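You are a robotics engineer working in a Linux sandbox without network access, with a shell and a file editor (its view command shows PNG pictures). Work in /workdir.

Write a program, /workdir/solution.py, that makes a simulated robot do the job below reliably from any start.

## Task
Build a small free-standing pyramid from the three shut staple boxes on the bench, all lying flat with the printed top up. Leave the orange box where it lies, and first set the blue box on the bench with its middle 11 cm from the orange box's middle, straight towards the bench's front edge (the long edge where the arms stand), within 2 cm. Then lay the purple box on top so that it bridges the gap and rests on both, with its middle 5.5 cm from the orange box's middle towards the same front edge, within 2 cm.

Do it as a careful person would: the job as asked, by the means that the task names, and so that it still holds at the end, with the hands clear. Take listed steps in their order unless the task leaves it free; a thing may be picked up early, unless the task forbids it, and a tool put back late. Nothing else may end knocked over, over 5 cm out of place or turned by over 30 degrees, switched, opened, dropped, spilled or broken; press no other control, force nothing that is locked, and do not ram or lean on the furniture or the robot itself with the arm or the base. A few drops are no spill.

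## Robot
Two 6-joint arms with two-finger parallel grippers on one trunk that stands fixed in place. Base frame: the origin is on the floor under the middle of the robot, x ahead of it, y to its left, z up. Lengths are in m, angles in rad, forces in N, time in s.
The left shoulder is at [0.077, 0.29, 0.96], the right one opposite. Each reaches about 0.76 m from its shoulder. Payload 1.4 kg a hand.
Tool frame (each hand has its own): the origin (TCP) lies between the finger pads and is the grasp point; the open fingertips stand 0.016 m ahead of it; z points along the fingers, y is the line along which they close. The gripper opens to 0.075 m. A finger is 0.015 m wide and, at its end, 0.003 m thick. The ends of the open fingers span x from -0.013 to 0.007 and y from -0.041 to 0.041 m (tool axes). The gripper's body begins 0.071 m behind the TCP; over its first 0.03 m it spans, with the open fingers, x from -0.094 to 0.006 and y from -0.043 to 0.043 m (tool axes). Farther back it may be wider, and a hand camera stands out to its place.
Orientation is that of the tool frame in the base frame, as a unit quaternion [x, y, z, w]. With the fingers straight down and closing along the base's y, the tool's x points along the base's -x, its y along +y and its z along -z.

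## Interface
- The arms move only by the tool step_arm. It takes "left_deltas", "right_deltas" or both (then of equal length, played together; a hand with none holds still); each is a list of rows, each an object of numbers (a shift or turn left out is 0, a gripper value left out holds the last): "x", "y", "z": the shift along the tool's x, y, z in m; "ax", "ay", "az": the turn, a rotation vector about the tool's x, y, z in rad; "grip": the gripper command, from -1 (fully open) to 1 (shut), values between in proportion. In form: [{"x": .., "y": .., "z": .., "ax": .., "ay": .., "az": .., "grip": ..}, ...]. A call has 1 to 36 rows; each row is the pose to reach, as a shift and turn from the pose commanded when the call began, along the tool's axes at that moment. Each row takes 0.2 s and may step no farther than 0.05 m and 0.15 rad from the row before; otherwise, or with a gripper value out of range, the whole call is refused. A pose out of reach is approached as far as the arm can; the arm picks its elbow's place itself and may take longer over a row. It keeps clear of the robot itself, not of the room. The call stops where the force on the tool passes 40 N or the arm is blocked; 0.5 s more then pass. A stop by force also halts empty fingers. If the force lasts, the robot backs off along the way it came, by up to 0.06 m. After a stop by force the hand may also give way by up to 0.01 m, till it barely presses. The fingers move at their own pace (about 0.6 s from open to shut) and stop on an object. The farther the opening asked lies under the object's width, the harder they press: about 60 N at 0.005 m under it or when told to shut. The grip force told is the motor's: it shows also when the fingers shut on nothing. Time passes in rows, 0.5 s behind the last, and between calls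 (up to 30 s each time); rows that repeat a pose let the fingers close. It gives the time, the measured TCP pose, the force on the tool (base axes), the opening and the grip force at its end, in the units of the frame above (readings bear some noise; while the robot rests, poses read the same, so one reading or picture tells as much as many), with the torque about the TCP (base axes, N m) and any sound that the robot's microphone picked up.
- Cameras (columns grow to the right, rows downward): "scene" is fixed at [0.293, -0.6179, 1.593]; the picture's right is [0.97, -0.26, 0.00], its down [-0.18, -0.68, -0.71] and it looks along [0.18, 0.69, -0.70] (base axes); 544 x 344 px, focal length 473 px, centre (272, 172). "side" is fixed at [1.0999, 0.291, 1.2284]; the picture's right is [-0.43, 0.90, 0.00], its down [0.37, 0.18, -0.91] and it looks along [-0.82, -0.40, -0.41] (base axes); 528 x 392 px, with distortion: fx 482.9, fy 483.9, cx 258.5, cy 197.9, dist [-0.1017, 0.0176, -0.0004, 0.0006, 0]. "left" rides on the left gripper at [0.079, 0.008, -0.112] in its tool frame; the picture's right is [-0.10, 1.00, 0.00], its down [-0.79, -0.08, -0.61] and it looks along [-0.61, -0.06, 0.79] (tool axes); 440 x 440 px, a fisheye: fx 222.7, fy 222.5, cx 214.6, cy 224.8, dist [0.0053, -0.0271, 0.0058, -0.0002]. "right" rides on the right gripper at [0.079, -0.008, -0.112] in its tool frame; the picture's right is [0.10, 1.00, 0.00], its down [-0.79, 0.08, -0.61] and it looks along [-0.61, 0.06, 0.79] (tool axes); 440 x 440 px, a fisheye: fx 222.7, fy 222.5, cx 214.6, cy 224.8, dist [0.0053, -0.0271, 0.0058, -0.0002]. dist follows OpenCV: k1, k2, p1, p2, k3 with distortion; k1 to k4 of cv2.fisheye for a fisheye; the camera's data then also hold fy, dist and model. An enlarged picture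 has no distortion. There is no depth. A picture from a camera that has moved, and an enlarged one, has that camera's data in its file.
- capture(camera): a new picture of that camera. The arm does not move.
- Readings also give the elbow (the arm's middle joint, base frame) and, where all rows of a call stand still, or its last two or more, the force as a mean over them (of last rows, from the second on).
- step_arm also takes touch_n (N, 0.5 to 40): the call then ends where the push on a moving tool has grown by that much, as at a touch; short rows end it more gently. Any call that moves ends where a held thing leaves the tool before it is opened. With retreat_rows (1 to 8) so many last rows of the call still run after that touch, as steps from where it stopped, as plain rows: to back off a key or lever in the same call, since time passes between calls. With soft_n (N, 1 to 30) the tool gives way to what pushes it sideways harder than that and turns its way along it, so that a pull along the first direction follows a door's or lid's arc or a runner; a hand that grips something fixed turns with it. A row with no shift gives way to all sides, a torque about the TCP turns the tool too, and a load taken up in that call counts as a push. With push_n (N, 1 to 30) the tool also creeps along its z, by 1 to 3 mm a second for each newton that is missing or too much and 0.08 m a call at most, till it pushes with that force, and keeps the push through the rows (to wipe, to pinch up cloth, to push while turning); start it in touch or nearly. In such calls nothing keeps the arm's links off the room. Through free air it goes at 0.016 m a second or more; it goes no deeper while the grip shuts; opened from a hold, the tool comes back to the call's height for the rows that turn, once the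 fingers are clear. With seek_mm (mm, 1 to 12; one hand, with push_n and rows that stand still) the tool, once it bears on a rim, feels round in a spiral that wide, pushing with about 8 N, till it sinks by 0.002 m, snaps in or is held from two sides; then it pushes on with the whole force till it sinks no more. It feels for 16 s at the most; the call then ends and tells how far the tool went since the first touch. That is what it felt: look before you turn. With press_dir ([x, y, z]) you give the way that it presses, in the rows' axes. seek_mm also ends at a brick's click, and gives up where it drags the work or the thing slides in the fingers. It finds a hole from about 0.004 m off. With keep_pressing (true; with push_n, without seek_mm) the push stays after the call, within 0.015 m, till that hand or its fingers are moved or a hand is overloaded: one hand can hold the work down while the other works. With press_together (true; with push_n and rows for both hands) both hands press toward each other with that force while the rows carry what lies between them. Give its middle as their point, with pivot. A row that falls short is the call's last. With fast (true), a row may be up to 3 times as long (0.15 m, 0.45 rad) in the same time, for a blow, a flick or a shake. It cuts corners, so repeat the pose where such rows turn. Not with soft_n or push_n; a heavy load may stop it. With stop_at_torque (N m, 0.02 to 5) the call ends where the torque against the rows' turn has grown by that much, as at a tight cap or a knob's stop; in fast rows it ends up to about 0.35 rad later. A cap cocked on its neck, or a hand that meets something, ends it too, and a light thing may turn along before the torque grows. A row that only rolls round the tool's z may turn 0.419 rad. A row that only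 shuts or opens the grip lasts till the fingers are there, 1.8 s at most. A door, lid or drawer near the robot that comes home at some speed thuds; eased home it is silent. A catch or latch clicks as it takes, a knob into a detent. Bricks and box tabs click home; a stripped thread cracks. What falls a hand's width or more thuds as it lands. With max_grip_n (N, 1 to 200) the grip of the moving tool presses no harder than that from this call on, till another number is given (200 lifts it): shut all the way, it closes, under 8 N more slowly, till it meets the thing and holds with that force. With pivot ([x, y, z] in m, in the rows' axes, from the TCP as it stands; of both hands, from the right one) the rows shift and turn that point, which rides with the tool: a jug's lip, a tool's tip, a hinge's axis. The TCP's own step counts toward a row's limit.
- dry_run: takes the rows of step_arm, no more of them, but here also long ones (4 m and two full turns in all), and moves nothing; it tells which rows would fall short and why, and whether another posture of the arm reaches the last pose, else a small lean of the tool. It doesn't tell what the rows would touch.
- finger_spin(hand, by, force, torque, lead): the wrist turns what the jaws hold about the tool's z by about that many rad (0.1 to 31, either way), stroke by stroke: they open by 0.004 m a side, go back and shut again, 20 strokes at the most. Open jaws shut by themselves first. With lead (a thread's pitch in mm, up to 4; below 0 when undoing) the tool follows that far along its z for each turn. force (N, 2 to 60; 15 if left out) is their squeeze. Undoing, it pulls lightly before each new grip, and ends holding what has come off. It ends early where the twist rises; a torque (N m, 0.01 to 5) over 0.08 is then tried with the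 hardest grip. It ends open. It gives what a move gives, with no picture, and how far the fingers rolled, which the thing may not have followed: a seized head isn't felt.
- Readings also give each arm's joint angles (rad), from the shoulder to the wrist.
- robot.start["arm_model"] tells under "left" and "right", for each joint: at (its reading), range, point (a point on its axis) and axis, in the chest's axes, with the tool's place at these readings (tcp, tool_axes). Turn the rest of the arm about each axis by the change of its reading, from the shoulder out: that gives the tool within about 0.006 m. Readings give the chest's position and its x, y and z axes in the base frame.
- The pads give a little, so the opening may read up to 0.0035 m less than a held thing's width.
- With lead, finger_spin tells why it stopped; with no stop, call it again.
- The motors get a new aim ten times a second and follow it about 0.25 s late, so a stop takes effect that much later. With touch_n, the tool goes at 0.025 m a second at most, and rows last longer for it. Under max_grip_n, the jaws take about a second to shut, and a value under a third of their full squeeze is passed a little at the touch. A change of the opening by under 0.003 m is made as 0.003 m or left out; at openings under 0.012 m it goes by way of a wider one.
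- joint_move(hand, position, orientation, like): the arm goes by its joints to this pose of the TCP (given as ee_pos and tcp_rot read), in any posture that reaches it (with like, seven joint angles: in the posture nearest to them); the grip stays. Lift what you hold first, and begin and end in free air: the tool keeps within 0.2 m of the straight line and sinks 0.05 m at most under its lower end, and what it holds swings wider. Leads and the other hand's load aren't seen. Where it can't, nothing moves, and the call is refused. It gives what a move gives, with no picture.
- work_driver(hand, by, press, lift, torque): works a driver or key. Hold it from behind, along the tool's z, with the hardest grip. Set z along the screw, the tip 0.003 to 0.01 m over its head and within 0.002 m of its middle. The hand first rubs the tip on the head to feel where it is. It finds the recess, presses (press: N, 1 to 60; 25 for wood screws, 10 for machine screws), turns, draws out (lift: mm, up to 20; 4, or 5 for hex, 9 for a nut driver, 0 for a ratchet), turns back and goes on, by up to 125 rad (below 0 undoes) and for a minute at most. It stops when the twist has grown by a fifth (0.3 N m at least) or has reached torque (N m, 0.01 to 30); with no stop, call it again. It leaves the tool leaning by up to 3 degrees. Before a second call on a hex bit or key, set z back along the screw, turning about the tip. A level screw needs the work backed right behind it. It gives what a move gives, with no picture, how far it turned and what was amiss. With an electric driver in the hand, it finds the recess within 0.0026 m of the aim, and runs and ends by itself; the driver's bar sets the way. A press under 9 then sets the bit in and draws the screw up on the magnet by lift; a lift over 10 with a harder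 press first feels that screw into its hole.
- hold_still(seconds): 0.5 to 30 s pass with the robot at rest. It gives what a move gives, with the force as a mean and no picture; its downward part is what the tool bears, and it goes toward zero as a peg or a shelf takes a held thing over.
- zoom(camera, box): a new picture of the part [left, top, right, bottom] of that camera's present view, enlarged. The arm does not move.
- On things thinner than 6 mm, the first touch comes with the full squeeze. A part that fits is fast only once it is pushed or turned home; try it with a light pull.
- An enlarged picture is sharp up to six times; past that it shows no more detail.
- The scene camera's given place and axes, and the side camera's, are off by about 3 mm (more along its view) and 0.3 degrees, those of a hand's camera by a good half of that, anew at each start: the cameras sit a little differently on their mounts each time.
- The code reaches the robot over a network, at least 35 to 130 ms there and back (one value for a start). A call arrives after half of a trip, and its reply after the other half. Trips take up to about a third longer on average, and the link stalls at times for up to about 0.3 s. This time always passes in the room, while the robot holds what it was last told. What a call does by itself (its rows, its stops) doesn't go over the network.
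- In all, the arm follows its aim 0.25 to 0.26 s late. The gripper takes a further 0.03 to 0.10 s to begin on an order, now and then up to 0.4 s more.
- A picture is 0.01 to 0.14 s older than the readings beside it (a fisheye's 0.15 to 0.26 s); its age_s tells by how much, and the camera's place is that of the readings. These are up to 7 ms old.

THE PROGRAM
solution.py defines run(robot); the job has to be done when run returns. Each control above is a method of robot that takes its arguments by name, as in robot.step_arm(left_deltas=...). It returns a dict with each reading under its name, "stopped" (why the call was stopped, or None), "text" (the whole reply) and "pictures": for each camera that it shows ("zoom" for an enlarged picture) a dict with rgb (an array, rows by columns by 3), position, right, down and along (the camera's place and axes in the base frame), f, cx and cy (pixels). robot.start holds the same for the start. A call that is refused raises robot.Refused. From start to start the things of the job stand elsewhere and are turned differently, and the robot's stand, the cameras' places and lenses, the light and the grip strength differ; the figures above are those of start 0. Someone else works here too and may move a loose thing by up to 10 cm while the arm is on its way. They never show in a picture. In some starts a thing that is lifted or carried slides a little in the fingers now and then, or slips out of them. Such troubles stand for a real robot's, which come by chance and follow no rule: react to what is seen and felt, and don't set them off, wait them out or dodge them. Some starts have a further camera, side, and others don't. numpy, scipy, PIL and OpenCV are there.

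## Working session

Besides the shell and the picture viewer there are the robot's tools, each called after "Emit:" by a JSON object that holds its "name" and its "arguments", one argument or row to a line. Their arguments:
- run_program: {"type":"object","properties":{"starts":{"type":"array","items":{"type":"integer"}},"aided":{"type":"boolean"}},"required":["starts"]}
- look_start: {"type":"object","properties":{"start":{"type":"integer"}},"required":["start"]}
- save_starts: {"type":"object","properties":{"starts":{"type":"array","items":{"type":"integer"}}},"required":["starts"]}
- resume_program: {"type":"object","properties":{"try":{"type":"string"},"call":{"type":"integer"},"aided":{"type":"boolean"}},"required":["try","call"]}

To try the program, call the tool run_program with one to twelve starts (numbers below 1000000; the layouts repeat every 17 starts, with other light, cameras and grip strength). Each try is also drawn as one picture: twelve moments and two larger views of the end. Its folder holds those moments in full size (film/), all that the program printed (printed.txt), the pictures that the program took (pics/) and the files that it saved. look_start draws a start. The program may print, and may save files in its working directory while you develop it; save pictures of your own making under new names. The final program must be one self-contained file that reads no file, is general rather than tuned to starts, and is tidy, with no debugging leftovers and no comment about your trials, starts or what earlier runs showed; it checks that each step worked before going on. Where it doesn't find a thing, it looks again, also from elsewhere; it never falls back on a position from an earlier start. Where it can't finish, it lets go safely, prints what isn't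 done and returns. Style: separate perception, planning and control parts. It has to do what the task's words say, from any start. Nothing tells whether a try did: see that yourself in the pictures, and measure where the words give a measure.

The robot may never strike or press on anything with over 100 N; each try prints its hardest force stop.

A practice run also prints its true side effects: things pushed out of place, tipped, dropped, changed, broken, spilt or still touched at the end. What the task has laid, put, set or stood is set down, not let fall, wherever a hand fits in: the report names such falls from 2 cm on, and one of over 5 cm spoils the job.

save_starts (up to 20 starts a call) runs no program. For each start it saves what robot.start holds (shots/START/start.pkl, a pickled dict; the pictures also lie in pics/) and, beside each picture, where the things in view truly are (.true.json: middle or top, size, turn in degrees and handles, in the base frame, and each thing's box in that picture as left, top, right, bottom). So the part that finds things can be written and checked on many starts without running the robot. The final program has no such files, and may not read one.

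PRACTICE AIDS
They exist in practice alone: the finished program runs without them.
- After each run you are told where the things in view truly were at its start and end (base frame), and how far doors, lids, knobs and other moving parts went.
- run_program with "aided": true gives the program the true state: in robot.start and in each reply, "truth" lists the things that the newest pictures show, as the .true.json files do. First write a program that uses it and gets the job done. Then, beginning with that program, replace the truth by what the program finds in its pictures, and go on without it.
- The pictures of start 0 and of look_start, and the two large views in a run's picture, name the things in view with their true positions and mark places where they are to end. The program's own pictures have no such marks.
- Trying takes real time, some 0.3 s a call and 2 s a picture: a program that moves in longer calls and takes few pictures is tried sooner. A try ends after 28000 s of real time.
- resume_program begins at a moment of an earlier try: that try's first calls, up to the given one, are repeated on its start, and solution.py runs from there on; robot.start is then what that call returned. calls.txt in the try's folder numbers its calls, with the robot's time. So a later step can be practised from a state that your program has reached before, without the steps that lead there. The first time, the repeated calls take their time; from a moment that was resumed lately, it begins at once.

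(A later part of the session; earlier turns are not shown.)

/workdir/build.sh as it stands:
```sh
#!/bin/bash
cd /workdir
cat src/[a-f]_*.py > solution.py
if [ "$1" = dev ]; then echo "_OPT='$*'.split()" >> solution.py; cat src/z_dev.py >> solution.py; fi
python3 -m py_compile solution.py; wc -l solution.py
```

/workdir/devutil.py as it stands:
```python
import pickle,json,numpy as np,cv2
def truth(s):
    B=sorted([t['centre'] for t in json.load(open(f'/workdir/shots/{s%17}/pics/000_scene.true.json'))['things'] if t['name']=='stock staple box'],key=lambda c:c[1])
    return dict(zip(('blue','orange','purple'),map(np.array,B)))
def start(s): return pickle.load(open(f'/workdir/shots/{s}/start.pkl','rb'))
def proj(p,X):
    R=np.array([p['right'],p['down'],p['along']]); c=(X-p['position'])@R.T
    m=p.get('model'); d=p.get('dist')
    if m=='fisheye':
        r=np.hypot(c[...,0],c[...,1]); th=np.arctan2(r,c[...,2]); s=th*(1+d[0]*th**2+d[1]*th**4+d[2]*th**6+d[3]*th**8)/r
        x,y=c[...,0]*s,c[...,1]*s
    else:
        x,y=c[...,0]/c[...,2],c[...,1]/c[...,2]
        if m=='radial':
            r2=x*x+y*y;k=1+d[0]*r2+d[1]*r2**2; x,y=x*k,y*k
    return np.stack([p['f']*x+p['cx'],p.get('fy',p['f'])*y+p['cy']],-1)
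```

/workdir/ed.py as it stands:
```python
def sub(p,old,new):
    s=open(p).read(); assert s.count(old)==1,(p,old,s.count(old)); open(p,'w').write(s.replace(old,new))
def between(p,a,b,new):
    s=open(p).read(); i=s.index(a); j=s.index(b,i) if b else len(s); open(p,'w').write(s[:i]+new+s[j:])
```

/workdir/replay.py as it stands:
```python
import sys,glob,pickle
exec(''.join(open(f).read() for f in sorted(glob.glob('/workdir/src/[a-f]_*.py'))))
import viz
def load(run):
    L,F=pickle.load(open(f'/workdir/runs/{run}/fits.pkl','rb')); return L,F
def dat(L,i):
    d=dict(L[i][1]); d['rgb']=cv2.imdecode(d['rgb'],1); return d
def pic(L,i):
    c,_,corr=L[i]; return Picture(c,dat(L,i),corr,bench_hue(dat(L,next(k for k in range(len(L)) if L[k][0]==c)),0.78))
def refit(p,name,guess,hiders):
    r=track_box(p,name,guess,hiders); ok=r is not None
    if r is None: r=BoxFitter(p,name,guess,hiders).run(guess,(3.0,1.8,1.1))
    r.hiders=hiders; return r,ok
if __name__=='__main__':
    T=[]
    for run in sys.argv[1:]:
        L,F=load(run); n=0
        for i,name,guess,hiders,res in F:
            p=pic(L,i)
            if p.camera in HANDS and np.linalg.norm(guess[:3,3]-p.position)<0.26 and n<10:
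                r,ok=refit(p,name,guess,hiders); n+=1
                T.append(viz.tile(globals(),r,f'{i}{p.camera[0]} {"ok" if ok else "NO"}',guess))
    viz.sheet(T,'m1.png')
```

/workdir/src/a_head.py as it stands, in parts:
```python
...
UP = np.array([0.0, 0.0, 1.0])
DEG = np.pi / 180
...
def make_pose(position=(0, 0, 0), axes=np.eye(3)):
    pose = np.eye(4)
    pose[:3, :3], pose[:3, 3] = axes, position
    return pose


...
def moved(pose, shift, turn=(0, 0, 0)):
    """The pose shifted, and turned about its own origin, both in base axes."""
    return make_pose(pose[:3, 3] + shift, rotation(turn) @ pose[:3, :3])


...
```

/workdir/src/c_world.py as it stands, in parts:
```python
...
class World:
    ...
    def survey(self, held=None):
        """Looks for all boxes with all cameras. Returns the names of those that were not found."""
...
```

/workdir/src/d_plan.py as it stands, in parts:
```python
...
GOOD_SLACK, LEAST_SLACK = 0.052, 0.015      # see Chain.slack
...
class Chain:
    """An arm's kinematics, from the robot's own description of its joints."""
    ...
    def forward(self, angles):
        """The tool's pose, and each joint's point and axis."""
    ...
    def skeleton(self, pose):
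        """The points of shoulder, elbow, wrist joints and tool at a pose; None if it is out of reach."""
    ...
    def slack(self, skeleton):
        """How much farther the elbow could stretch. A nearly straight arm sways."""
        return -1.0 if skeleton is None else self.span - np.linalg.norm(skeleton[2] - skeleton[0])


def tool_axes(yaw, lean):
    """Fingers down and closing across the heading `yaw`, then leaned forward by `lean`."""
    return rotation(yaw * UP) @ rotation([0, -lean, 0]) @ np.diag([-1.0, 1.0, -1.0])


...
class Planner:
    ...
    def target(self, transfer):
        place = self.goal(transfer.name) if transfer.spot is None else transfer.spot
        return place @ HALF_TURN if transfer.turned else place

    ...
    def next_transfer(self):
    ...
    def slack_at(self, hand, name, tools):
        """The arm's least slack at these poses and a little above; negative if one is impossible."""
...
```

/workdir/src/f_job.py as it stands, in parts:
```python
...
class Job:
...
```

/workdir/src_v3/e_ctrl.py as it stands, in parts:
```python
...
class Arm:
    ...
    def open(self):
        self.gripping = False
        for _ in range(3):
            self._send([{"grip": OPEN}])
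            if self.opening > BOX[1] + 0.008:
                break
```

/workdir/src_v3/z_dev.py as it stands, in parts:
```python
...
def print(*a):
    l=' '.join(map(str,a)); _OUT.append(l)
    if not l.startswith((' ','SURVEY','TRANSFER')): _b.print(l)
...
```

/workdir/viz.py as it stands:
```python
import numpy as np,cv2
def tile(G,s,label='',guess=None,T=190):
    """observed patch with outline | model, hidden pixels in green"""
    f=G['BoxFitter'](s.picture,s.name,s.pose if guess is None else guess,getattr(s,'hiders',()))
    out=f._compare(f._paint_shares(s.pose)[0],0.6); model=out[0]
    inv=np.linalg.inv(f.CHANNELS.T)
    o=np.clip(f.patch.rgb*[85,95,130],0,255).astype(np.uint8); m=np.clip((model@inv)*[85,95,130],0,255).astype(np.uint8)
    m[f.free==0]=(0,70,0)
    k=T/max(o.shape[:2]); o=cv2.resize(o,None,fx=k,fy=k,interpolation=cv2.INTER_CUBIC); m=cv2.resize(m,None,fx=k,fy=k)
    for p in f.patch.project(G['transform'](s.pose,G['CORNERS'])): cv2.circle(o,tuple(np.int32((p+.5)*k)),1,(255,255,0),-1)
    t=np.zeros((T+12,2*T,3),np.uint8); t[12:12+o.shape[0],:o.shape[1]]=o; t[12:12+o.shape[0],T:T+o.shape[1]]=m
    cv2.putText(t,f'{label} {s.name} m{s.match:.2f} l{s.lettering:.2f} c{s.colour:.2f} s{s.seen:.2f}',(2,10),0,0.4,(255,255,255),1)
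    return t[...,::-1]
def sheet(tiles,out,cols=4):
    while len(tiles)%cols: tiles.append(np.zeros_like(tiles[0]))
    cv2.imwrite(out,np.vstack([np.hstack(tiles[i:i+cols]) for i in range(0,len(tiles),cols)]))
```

```bash
cd /workdir; export OMP_NUM_THREADS=1 OPENBLAS_NUM_THREADS=1; python3 - <<'E'
from replay import *
from devutil import start
d=start(2); C=Chain(d,'left')
for name,E in (('2008 plan',[-3.9,-10.2,14.5,-5.2,-3.8,3.5]),('2008 there',[-7.1,-7.2,10.8,-6.3,-4.8,3.7]),('87',[4.3,-7.6,21.4,-5.3,-4,2.6]),('zero',[0]*6)):
    E=np.array(E,float); out=[]
    for lean,shift in ((40,-.02),(45,-.01),(45,-.02),(50,-.01),(50,-.02),(45,-.03),(50,-.03)):
        T=make_pose((0.631+shift,0.01,0.827+0.007),tool_axes(0,lean*DEG))
        s=[C.slack(C.skeleton(moved(moved(T,r*UP),-E[:3]/1000,-E[3:]*DEG))) for r in (0,0.04)]
        out.append(f'{lean}/{shift}: {s[0]*1000:.0f},{s[1]*1000:.0f}')
    print(name,out)
for el in (0.5,0.6,0.7,0.8,0.9,1.0,1.1,1.2,1.4):
    a=C.home.copy(); a[2]=el; t,p,_=C.forward(a); print(el,round(C.slack(np.vstack([p[1:],t[:3,3]]))*1000),end='; ')
print(C.home,C.limits)
E
grep -n "SURVEY" -B5 runs/026_start2008/log.txt | grep "E l" | cut -c1-120
```

```text
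2008 plan ['40/-0.02: -1000,-1000', '45/-0.01: 8,1', '45/-0.02: 16,9', '50/-0.01: 26,20', '50/-0.02: 34,28', '45/-0.03: 24,17', '50/-0.03: 43,36']
2008 there ['40/-0.02: -1000,-1000', '45/-0.01: -1000,-1000', '45/-0.02: 7,-1000', '50/-0.01: 17,10', '50/-0.02: 25,18', '45/-0.03: 14,7', '50/-0.03: 33,26']
87 ['40/-0.02: 2,-1000', '45/-0.01: 13,6', '45/-0.02: 21,14', '50/-0.01: 30,24', '50/-0.02: 39,32', '45/-0.03: 29,22', '50/-0.03: 47,41']
zero ['40/-0.02: 13,4', '45/-0.01: 22,14', '45/-0.02: 30,22', '50/-0.01: 39,31', '50/-0.02: 47,40', '45/-0.03: 38,30', '50/-0.03: 55,47']
0.5 4; 0.6 8; 0.7 14; 0.8 20; 0.9 28; 1.0 37; 1.1 47; 1.2 58; 1.4 84; [0.57927 0.3475  1.47131 1.33186 1.57394 0.56776] [[-2.58309  3.01942]
 [-1.53589  2.05949]
 [ 0.03491  3.05433]
 [-1.53589  1.53589]
 [ 0.03491  3.10669]
 [-2.05949  2.05949]]
5-      E l[-1.8 -13.2 3.7][-3.4 -2.7 5.0] r[8.5 11.2 -1.0][1.0 2.6 -0.8]
84-      E l[-5.5 -5.4 8.2][-2.5 -4.0 4.2] r[4.5 -1.8 -9.5][-2.3 1.2 -1.7]
148-      E l[-3.8 -7.9 12.5][-5.2 -4.1 3.6] r[0.6 8.9 -6.7][-1.0 3.1 -1.7]
211-      E l[-6.1 -9.2 10.6][-5.8 -3.4 3.3] r[-1.8 7.3 -6.6][-1.0 3.0 -2.1]
```

```bash
cd /workdir && md5sum solution.py final_candidate.txt && ls src && cat src/d_plan.py
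```

```text
4d54f62f695253eb24b263fbb7dc9c9f  solution.py
4d54f62f695253eb24b263fbb7dc9c9f  final_candidate.txt
a_head.py
b_perc.py
c_world.py
d_plan.py
e_ctrl.py
f_job.py
z_dev.py

# ======================================================================================
# Planning
# ======================================================================================

BLUE_OFFSET, PURPLE_OFFSET = 0.11, 0.055    # from the orange box towards the front edge
GRASP_HEIGHT = 0.007                        # of the grasp point over the box's middle
GRASP_SHIFTS = (0, -0.01, 0.01, -0.02)      # of the grasp point along the box
BACK_OFF = 0.10                             # along the fingers, from a grasp to the first look
GOOD_SLACK, LEAST_SLACK = 0.052, 0.015      # see Chain.slack
LONGEST_LEG = 0.16                          # that a box is carried between two looks
# Clearances of a carried box: over the bench, over a box, over other things and over its place.
CARRY_HEIGHT, HOP_HEIGHT, CLUTTER_HEIGHT, HOVER_HEIGHT = 0.018, 0.012, 0.08, 0.008
HAND_CAMERA = np.array([0.079, 0, -0.112])  # in the tool frame
# Balls (middle in the tool frame, radius) round the open fingers and the hand's camera.
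HAND_BALLS = [((0, side * 0.041, 0.008), 0.007) for side in (-1, 1)] + [
    ((-0.015, side * 0.046, -0.015), 0.010) for side in (-1, 1)] + [(HAND_CAMERA, 0.022)]
# The hand's camera keeps ahead of or above this point (x, z from the chest), clear of the plate the arms stand on.
PLATE_CORNER = np.array([0.20, -0.075])


class Chain:
    """An arm's kinematics, from the robot's own description of its joints."""

    def __init__(self, start, hand):
        model = start["arm_model"][hand]
        chest = make_pose(start["chest position"], np.array(start["chest axes"]).T)
        live = np.linalg.norm(model["axis"], axis=1) > 0.5
        self.home, self.limits = np.array(model["at"])[live], np.array(model["range"])[live]
        self.points = transform(chest, np.array(model["point"])[live])
        self.axes = unit(np.array(model["axis"])[live] @ chest[:3, :3].T)
        self.tool = chest @ make_pose(model["tcp"], Rotation.from_matrix(np.array(model["tool_axes"]).T).as_matrix())
        self.span = np.linalg.norm(np.diff(self.points[1:4], axis=0), axis=1).sum()
        self.plate_corner = chest[[0, 2], 3] + PLATE_CORNER

    def forward(self, angles):
        """The tool's pose, and each joint's point and axis."""
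        frame, points, axes = np.eye(4), [], []
        for point, axis, angle in zip(self.points, self.axes, angles - self.home):
            points.append(transform(frame, point))
            axes.append(frame[:3, :3] @ axis)
            turn = rotation(axis * angle)
            frame = frame @ make_pose(point - turn @ point, turn)
        return frame @ self.tool, np.array(points), np.array(axes)

    def skeleton(self, pose):
        """The points of shoulder, elbow, wrist joints and tool at a pose; None if it is out of reach."""
        if (transform(pose, HAND_CAMERA)[[0, 2]] < self.plate_corner).all():
            return None
        angles, weights, last = self.home, np.repeat((1, 0.2), 3), np.inf
        for _ in range(40):
            tool, points, axes = self.forward(angles)
            error = difference(pose, tool) * weights
            size = np.linalg.norm(error)
            if size < 5e-4:
                at_limit = np.abs(angles[:, None] - self.limits).min() < 0.08
                return None if at_limit else np.vstack([points[1:], tool[:3, 3]])
            if abs(last - size) < 1e-4:
                break
            jacobian = np.c_[np.cross(axes, tool[:3, 3] - points), axes].T * weights[:, None]
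            step = jacobian.T @ np.linalg.solve(jacobian @ jacobian.T + 1e-4 * np.eye(6), error)
            angles, last = np.clip(angles + step * min(1, 0.5 / np.abs(step).max()), *self.limits.T), size
        return None

    def slack(self, skeleton):
        """How much farther the elbow could stretch. A nearly straight arm sways."""
        return -1.0 if skeleton is None else self.span - np.linalg.norm(skeleton[2] - skeleton[0])


def tool_axes(yaw, lean):
    """Fingers down and closing across the heading `yaw`, then leaned forward by `lean`."""
    return rotation(yaw * UP) @ rotation([0, -lean, 0]) @ np.diag([-1.0, 1.0, -1.0])


def backed_off(tool, distance):
    return moved(tool, -distance * tool[:3, 2])


def footprint(pose, margin=0.0):
    corners = (HALF[:2] + margin) * [(1, 1), (-1, 1), (-1, -1), (1, -1)]
    return np.float32(transform(pose, np.c_[corners, np.zeros(4)])[:, :2])


def overlap(pose, other, margin=0.0):
    """The area that two boxes share as seen from above, the first grown by the margin."""
    return cv2.intersectConvexConvex(footprint(pose, margin) * 1000, footprint(other) * 1000)[0] * 1e-6


def top_of(pose):
    return transform(pose, CORNERS)[:, 2].max()


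def hand_fits(tool, obstacles, bench, margin=0.0):
    for middle, radius in HAND_BALLS:
        point = transform(tool, np.array(middle))
        gaps = [np.linalg.norm(np.maximum(np.abs(transform(inverse(box), point)) - HALF, 0)) for box in obstacles]
        if min(gaps + [point[2] - bench.height]) < radius + margin:
            return False
    return True


def arm_gap(first, second):
    """The least distance between two arms' skeletons."""
    a, b = (np.linspace(s[:-1], s[1:], 6).reshape(-1, 3) for s in (first, second))
    return np.linalg.norm(a[:, None] - b, axis=-1).min()


@dataclass
class Transfer:
    """One box to be moved: to its place in the pyramid, or else to a spot on the bench."""
    name: str
    hand: str
    grasp: np.ndarray           # the tool's pose in the box's frame
    lean: int                   # of the tool, in degrees
    turned: bool                # whether the box ends with its label towards the robot
    spot: np.ndarray = None

    @property
    def level(self):
        """The number of boxes that will lie under this one."""
        return int(self.name == "purple" and self.spot is None)


class Planner:
    def __init__(self, world, arms):
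        self.world, self.arms = world, arms
        self.failures = Counter()

    def note_failure(self, transfer):
        """Makes a grasp that did not work a little less welcome next time."""
        self.failures[transfer.name, transfer.hand, transfer.lean] += 1

    def others(self, name):
        return [pose for other, pose in self.world.boxes.items() if other != name]

    def goal(self, name):
        """A box's place in the pyramid, reckoned from where the orange box lies now."""
        bench, orange = self.world.bench, self.world.boxes["orange"]
        if name == "purple":
            offset, level = PURPLE_OFFSET, 1
        else:
            orange_reach = np.abs(bench.front @ orange[:3, :2]) @ HALF[:2]
            offset, level = max(BLUE_OFFSET, orange_reach + HALF[0] + 0.01), 0
        position = np.r_[(orange[:3, 3] + offset * bench.front)[:2], bench.level_z(level)]
        return flat_pose(position, np.arctan2(-bench.front[1], -bench.front[0]))

    def target(self, transfer):
        place = self.goal(transfer.name) if transfer.spot is None else transfer.spot
        return place @ HALF_TURN if transfer.turned else place

    def in_place(self, name, tolerance):
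        boxes, goal = self.world.boxes, self.goal(name)
        if name == "purple":
            rests = self.world.levels.get(name) == 1 and all(
                overlap(boxes[name], boxes[under]) > 0.1 * BOX[0] * BOX[1] for under in ("orange", "blue"))
        else:
            rests = self.world.levels.get(name) == 0
        straight = abs(boxes[name][:3, 0] @ goal[:3, 0]) > np.cos(15 * DEG)
        return rests and straight and level_distance(boxes[name], goal) < tolerance

    def unfinished(self):
        """The boxes that are not yet where the task wants them, in the order of their steps."""
        if self.in_place("blue", 0.016) and self.in_place("purple", 0.012):
            return []
        return ["purple"] if self.in_place("blue", 0.010) else ["blue", "purple"]

    def next_transfer(self):
        name = self.unfinished()[0]
        goal, boxes = self.goal(name), self.world.boxes
        if name == "purple":
            return self.transfer_to(name, goal) or self.transfer_aside(name)

        def purple_within(margin):
            return overlap(goal, boxes["purple"], margin) or overlap(boxes["blue"], boxes["purple"], margin - 0.012)

        transfer = None if purple_within(0.012) else self.transfer_to(name, goal)
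        return transfer or self.transfer_aside("purple" if purple_within(0.04) else name)

    def transfer_to(self, name, place, box=None):
        """The grasp, as upright and central as a bent elbow allows, that reaches both box and place."""
        box = self.world.boxes[name] if box is None else box
        height = GRASP_HEIGHT + (0.005 if tilt_of(box) > 5 * DEG else 0)
        options = sorted((abs(lean) + 0.5 * max(lean - 40, 0) ** 2 + 1200 * abs(shift), lean, shift)
                         for lean in range(-10, 51, 5) for shift in GRASP_SHIFTS)
        hands = sorted(HANDS, key=lambda hand: self.arms[hand].distance(box) + self.arms[hand].distance(place))
        least, best = np.inf, None
        for awkwardness, lean, shift in options:
            grasp = make_pose((shift, 0, height), tool_axes(0, lean * DEG))
            for hand, turned in product(hands, (box[0, 0] < 0, box[0, 0] >= 0)):
                if awkwardness >= least:
                    return best
                held = HALF_TURN @ grasp if turned else grasp
                slack = self.slack_at(hand, name, (place @ grasp, box @ held))
                cost = awkwardness + 2000 * max(GOOD_SLACK - slack, 0) + 12 * self.failures[name, hand, lean]
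                if slack > LEAST_SLACK and cost < least:
                    least, best = cost, Transfer(name, hand, held, lean, turned)
        return best

    def slack_at(self, hand, name, tools):
        """The arm's least slack at these poses and a little above; negative if one is impossible."""
        arm, slack = self.arms[hand], 1.0
        if not all(hand_fits(tool, self.others(name), self.world.bench) for tool in tools):
            return -1.0
        for tool, rise in product(tools, (0, 0.04)):
            slack = min(slack, arm.chain.slack(arm.skeleton(moved(tool, rise * UP))))
            if slack < 0:
                break
        return slack

    def free_spots(self, name, near):
        """Free places on the bench, clear of the other boxes and of the pyramid, the nearest first."""
        bench, site = self.world.bench, self.goal("blue")
        spots = [make_pose((x, y, bench.level_z(0)), site[:3, :3])
                 for x in np.arange(0.3, 0.62, 0.04) for y in np.arange(-0.44, 0.45, 0.04)]
        taken = self.others(name) + [site, moved(site, 0.1 * bench.front)]
        free = [spot for spot in spots if bench.is_free(spot, 0.02) and (bench.edge - spot[:3, 3]) @ bench.front > 0.07
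                and not any(overlap(spot, box, 0.04) for box in taken)]
        return sorted(free, key=lambda spot: level_distance(spot, near))

    def transfer_aside(self, name):
        """A move to a free spot from which the box can later be taken to its place."""
        box, goal = self.world.boxes[name], self.goal(name)
        for spot in self.free_spots(name, make_pose((box[:3, 3] + goal[:3, 3]) / 2 - [0.05, 0, 0]))[:12]:
            transfer = self.transfer_to(name, spot) if level_distance(spot, box) > 0.03 else None
            if transfer and self.transfer_to(name, goal, spot):
                transfer.spot = spot
                return transfer
        return None

    def present_grasp(self, transfer):
        return inverse(self.world.boxes[transfer.name]) @ self.arms[transfer.hand].pose

    def hindrance(self, transfer):
        """Why the carried box cannot go on to its place; None if it can."""
        name, target, grasp = transfer.name, self.target(transfer), self.present_grasp(transfer)
        slid = difference(grasp, transfer.grasp)
        if abs(grasp[0, 3]) > 0.04 or grasp[2, 3] > HALF[2] + 0.005 or np.linalg.norm(slid[3:]) > 20 * DEG:
            return f"the {name} box has slid too far in the fingers"
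        if transfer.level:
            if not self.in_place("blue", 0.015):
                return "the blue box is no longer in its place"
        elif any(overlap(target, box, 0.003) for box in self.others(name)):
            return f"the place of the {name} box is taken"
        if self.slack_at(transfer.hand, name, [moved(target @ grasp, HOVER_HEIGHT * UP)]) < LEAST_SLACK / 2:
            return f"the place of the {name} box is out of reach"
        return None

    def refuge(self, transfer, origin):
        """The nearest spot where the carried box can be put down; at worst where it came from."""
        name, bench, box = transfer.name, self.world.bench, self.world.boxes[transfer.name]
        turn, grasp = HALF_TURN if transfer.turned else np.eye(4), self.present_grasp(transfer)
        below = flat_pose((*box[:2, 3], bench.level_z(0)), yaw_of(box @ turn))
        here = bench.is_free(below, 0) and not any(overlap(below, other, 0.004) for other in self.others(name))
        for spot in [below] * bool(here) + self.free_spots(name, box)[:20]:
            if self.slack_at(transfer.hand, name, [moved(spot @ turn @ grasp, HOVER_HEIGHT * UP)]) > 0:
                return spot
        return origin @ turn

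    def least_height(self, transfer, pose):
        """How high the middle of the carried box has to be at a place, for box and hand to pass."""
        bench, others = self.world.bench, self.others(transfer.name)
        if not bench.is_free(pose, 0.005):
            return bench.level_z(0) + CLUTTER_HEIGHT
        floor = max([top_of(box) for box in others if overlap(pose, box, 0.018)], default=bench.height)
        height = max(floor + HOP_HEIGHT, bench.height + CARRY_HEIGHT) + HALF[2]
        tool = moved(pose, (height - pose[2, 3]) * UP) @ self.present_grasp(transfer)
        rises = np.arange(0, 0.06, 0.01)
        return height + next((rise for rise in rises if hand_fits(moved(tool, rise * UP), others, bench, 0.006)), 0.06)

    def next_leg(self, transfer):
        """The carried box's next pose on its way: low over the bench, higher only near other things."""
        box, target = self.world.boxes[transfer.name], self.target(transfer)
        if level_distance(box, target) < 0.025:
            rise = target[2, 3] + HOVER_HEIGHT - box[2, 3]
            return moved(box, rise * UP) if rise > 0.005 else moved(target, HOVER_HEIGHT * UP)
        beside_orange = transfer.name == "blue" and transfer.spot is None
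        end = moved(target, 0.015 * self.world.bench.front) if beside_orange else target
        shift, turn = np.split(difference(end, box), 2)
        distance = level_distance(box, end)
        parts = np.linspace(0, 1 / np.ceil(distance / LONGEST_LEG), int(min(distance, LONGEST_LEG) / 0.01) + 2)
        line = [flat_pose(box[:3, 3] + shift * part, yaw_of(box) + turn[2] * part) for part in parts]
        heights = [self.least_height(transfer, pose) for pose in line]
        free = next((k for k, height in enumerate(heights) if height > box[2, 3] + 0.006), len(line))
        if free < min(4, len(line)):
            return moved(box, (max(heights[:4]) - box[2, 3]) * UP)
        return moved(line[free - 1], (max(heights[:free]) - line[free - 1][2, 3]) * UP)

    def hovers(self, transfer, tolerance):
        """Whether the carried box is right over its place, and level."""
        error = difference(moved(self.target(transfer), HOVER_HEIGHT * UP), self.world.boxes[transfer.name])
        return (np.linalg.norm(error[:2]) < tolerance and abs(error[2]) < 0.005 + tolerance
                and np.linalg.norm(error[3:]) < tolerance / HALF[0])

    def lookout(self, hand, site, busy_poses):
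        """A pose from which the hand's camera sees the site from the side, clear of the other arm."""
        arm, other = self.arms[hand], self.arms[other_hand(hand)]
        busy = [s for s in map(other.skeleton, [other.pose, *busy_poses]) if s is not None]
        side, height, best = (1 if hand == "right" else -1), 0.29, (0, None)
        for distance in (0.38, 0.44, 0.50, 0.58, 0.66):
            for bearing in np.array([80, 65, 50, 35]) * DEG * side:
                camera = site - [distance * np.cos(bearing), distance * np.sin(bearing), -height]
                axes = tool_axes(0.65 * bearing, np.arctan2(distance * np.cos(0.35 * bearing), height) - 20 * DEG)
                tool = make_pose(camera - axes @ self.world.mounts[hand][:3, 3], axes)
                skeleton = arm.skeleton(tool) if camera[0] > 0.2 and abs(camera[1]) < 0.62 else None
                if arm.chain.slack(skeleton) > GOOD_SLACK:
                    gap = min((arm_gap(skeleton, s) for s in busy), default=1)
                    if gap > 0.22:
                        return tool
                    best = max(best, (gap, tool), key=lambda option: option[0])
        return best[1] if best[0] > 0.17 else self.rest(hand)

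    def rest(self, hand):
        """A pose high over the bench's edge on the arm's own side."""
        y = self.arms[hand].chain.points[0, 1] * 1.4
        return make_pose((0.3, y, self.world.bench.height + 0.22), tool_axes(0, 0))


def other_hand(hand):
    return HANDS[1 - HANDS.index(hand)]
```

```bash
cd /workdir && cat t_legs.py && ./build.sh && (time python3 t_legs.py 0 17) > /tmp/legs_before.txt 2>&1; cat /tmp/legs_before.txt | cut -c1-220 | head -70
```

```text
import sys,time,glob
exec(''.join(open(f).read() for f in sorted(glob.glob('src/[a-f]_*.py'))))
from devutil import truth,start
class Fake:
    Refused=KeyError
    def __init__(s,d): s.start=d
    def capture(s,camera): return {'pictures':{camera:s.start['pictures'][camera]}}
for s in range(int(sys.argv[1]),int(sys.argv[2])):
    d=start(s); d['pictures'].pop('side'); j=Job(Fake(d)); m=j.world.survey(); W=j.world; P=j.planner; out=f'{s} {m or ""}'
    for n in ('blue','purple'):
        r=P.next_transfer(); P.present_grasp=lambda t:t.grasp; out+=f' | {r.name[0]} {r.hand[0]} {r.lean} {r.grasp[0,3]}:'
        for k in range(12):
            leg=P.next_leg(r); out+=f' {level_distance(leg,W.boxes[n])*1000:.0f}@{(leg[2,3]-W.bench.level_z(0))*1000:.0f}'; W.boxes[n]=leg
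            if P.hindrance(r): out+=P.hindrance(r)
            if P.hovers(r,0.003): break
        W.boxes[n]=P.target(r)
    print(out,flush=True)
1440 solution.py
0  | b r 45 -0.02: 0@18 106@18 106@18 15@8 | p l 45 -0.02: 0@18 29@18 0@42 115@42
1  | b l 30 0.0: 0@18 112@18 112@18 15@8 | p l 40 0.0: 0@18 124@18 0@42 124@42
2  | b r 40 -0.01: 0@18 127@18 127@18 127@18 15@8 | p l 50 -0.02: 0@42 116@42
3  | b r 15 0.0: 0@18 144@18 144@18 15@8 | p r 30 0.0: 0@18 113@18 0@42 127@42
4  | b r 0 0.0: 0@18 150@18 15@8 | p r 15 0.0: 0@18 100@18 0@42 100@42
5  | b r 0 0.0: 0@18 120@18 120@18 120@18 15@8 | p l 0 0.0: 0@18 90@18 0@42 101@42
6  | b r 0 0.0: 0@18 107@18 107@18 15@8 | p r 0 0.0: 0@18 129@18 0@42 129@42
7  | b r 0 0.0: 0@18 121@18 121@18 15@8 | p l 40 0.0: 0@18 131@18 28@18 0@42 103@42
8  | b l 5 0.0: 0@18 133@18 133@18 15@8 | p l 0 0.0: 0@18 99@18 0@42 99@42
9  | b r 40 0.0: 0@18 107@18 107@18 107@18 15@8 | p l 10 0.0: 0@18 119@18 0@42 119@42
10  | b r 45 0.0: 0@18 143@18 143@18 15@8 | p l 40 0.0: 0@18 118@18 0@42 118@42
11  | b r 35 0.0: 0@18 156@18 156@18 15@8 | p l 45 0.0: 0@18 71@18 0@42 114@42
12  | b r 30 0.0: 0@18 112@18 112@18 15@8 | p l 40 0.01: 0@18 47@18 0@42 91@42 91@42
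13  | b r 45 0.0: 0@18 155@18 155@18 15@8 | p l 20 0.0: 0@18 137@18 29@18 0@42 108@42
14  | b r 20 0.0: 0@18 49@18 0@42 88@42 15@8 | p l 45 -0.02: 0@18 108@18 0@42 108@42
15  | b r 40 0.0: 0@18 126@18 126@18 15@8 | p l 15 0.0: 0@18 59@18 0@42 108@42
16  | b l 0 0.0: 0@18 86@18 86@18 15@8 | p l 5 0.0: 0@42 135@42

real	1m57.181s
user	1m52.342s
sys	0m2.984s
```

```bash
cd /workdir && python3 - <<'E'
from ed import sub
sub('src/d_plan.py', "GOOD_SLACK, LEAST_SLACK = 0.052, 0.015      # see Chain.slack", "GOOD_SLACK, TIGHT_SLACK, LEAST_SLACK = 0.052, 0.030, 0.015      # see Chain.slack")
sub('src/d_plan.py', """                cost = awkwardness + 2000 * max(GOOD_SLACK - slack, 0) + 12 * self.failures[name, hand, lean]
""", """                stretch = 2000 * max(GOOD_SLACK - slack, 0) + 4000 * max(TIGHT_SLACK - slack, 0)
                cost = awkwardness + stretch + 12 * self.failures[name, hand, lean]
""")
E
cat > t_legs2.py <<'E'
import sys,time,glob
exec(''.join(open(f).read() for f in sorted(glob.glob('src/[a-f]_*.py'))))
from devutil import truth,start
class Fake:
    Refused=KeyError
    def __init__(s,d): s.start=d
    def capture(s,camera): return {'pictures':{camera:s.start['pictures'][camera]}}
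for s in map(int,sys.argv[1:]):
    d=start(s); d['pictures'].pop('side',None); j=Job(Fake(d)); m=j.world.survey(); W=j.world; P=j.planner; out=f'{s} (L{s%17}) {m or ""}'
    for n in ('blue','purple'):
        r=P.next_transfer(); sl=P.slack_at(r.hand,r.name,(P.target(r)@r.grasp,W.boxes[r.name]@r.grasp))
        out+=f' | {r.name[0]} {r.hand[0]} {r.lean} {r.grasp[0,3]} slack {sl*1000:.0f}'
        W.boxes[n]=P.target(r)
    print(out,flush=True)
E
ls shots | sort -n | tr '\n' ' '; nproc
```

```text
0 1 2 3 4 5 6 7 8 9 10 11 12 13 14 15 16 17 18 19 20 21 22 23 24 25 26 27 28 29 30 31 32 33 34 35 36 37 38 39 101 102 103 104 105 106 107 108 109 110 111 112 113 114 115 116 117 118 119 120 121 122 123 124 125 126 127 128 129 130 131 132 133 134 135 136 137 138 139 140 141 142 143 144 145 146 147 148 149 150 151 152 153 154 155 156 157 158 159 160 161 162 163 164 165 166 167 168 169 170 171 172 173 174 175 176 177 178 179 2
```

```bash
cd /workdir && (python3 t_legs2.py 0 1 2 3 4 5 6 7 8 9 10 11 12 13 14 15 16 > /tmp/l1.txt 2>&1 &) ; python3 t_legs2.py 17 34 102 119 136 19 36 104 121 138 155 172 31 116 133 150 > /tmp/l2.txt 2>&1; sleep 15; cat /tmp/l1.txt /tmp/l2.txt
```

```text
0 (L0)  | b r 45 -0.02 slack 41 | p l 45 -0.02 slack 43
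1 (L1)  | b l 30 0.0 slack 63 | p l 40 0.0 slack 60
2 (L2)  | b r 40 -0.01 slack 53 | p l 50 -0.02 slack 30
3 (L3)  | b r 15 0.0 slack 53 | p r 30 0.0 slack 55
4 (L4)  | b r 0 0.0 slack 70 | p r 15 0.0 slack 61
5 (L5)  | b r 0 0.0 slack 51 | p l 0 0.0 slack 50
6 (L6)  | b r 0 0.0 slack 119 | p r 0 0.0 slack 61
7 (L7)  | b r 0 0.0 slack 53 | p l 40 0.0 slack 52
8 (L8)  | b l 5 0.0 slack 61 | p l 0 0.0 slack 52
9 (L9)  | b r 40 0.0 slack 59 | p l 10 0.0 slack 53
10 (L10)  | b r 45 0.0 slack 50 | p l 40 0.0 slack 62
11 (L11)  | b r 35 0.0 slack 58 | p l 45 0.0 slack 47
12 (L12)  | b r 30 0.0 slack 61 | p l 40 0.01 slack 47
13 (L13)  | b r 45 0.0 slack 50 | p l 20 0.0 slack 68
14 (L14)  | b r 20 0.0 slack 51 | p l 45 -0.02 slack 51
15 (L15)  | b r 40 0.0 slack 51 | p l 15 0.0 slack 59
16 (L16)  | b l 0 0.0 slack 88 | p l 5 0.0 slack 52
17 (L0)  | b r 45 -0.02 slack 42 | p l 45 -0.02 slack 39
34 (L0)  | b r 45 -0.02 slack 44 | p l 45 -0.02 slack 41
102 (L0)  | b r 45 -0.02 slack 49 | p l 45 -0.02 slack 41
119 (L0)  | b r 45 -0.02 slack 45 | p l 45 -0.02 slack 45
136 (L0)  | b r 45 -0.02 slack 47 | p l 45 -0.02 slack 45
19 (L2)  | b r 40 -0.01 slack 53 | p l 50 -0.02 slack 29
36 (L2)  | b r 40 -0.01 slack 51 | p r 50 -0.02 slack 27
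104 (L2)  | b r 40 0.0 slack 47 | p r 50 -0.02 slack 29
121 (L2)  | b r 40 0.0 slack 48 | p l 50 -0.02 slack 31
138 (L2)  | b r 40 0.0 slack 50 | p r 50 -0.02 slack 31
155 (L2)  | b r 40 0.0 slack 47 | p l 50 -0.02 slack 33
172 (L2)  | b r 40 0.0 slack 48 | p r 50 -0.02 slack 30
31 (L14)  | b r 25 0.0 slack 66 | p l 45 -0.01 slack 50
116 (L14)  | b r 25 0.0 slack 63 | p l 45 -0.02 slack 51
133 (L14)  | b r 25 0.0 slack 66 | p l 45 -0.02 slack 51
150 (L14)  | b r 25 0.0 slack 59 | p l 45 -0.02 slack 44
```

```bash
cd /workdir && ./build.sh && md5sum solution.py && cp solution.py final_candidate2.txt && python3 -m py_compile solution.py && awk 'length>120' solution.py | wc -l && grep -nE "open\(|pickle|truth|imwrite|imread|np\.load|np\.save" solution.py
```

```text
1441 solution.py
156d4aeeac0ae2b0683fab284d4926a7  solution.py
0
1201:    def open(self):
1375:                arm.open()
1395:            arm.open()
1399:            arm.open()
```

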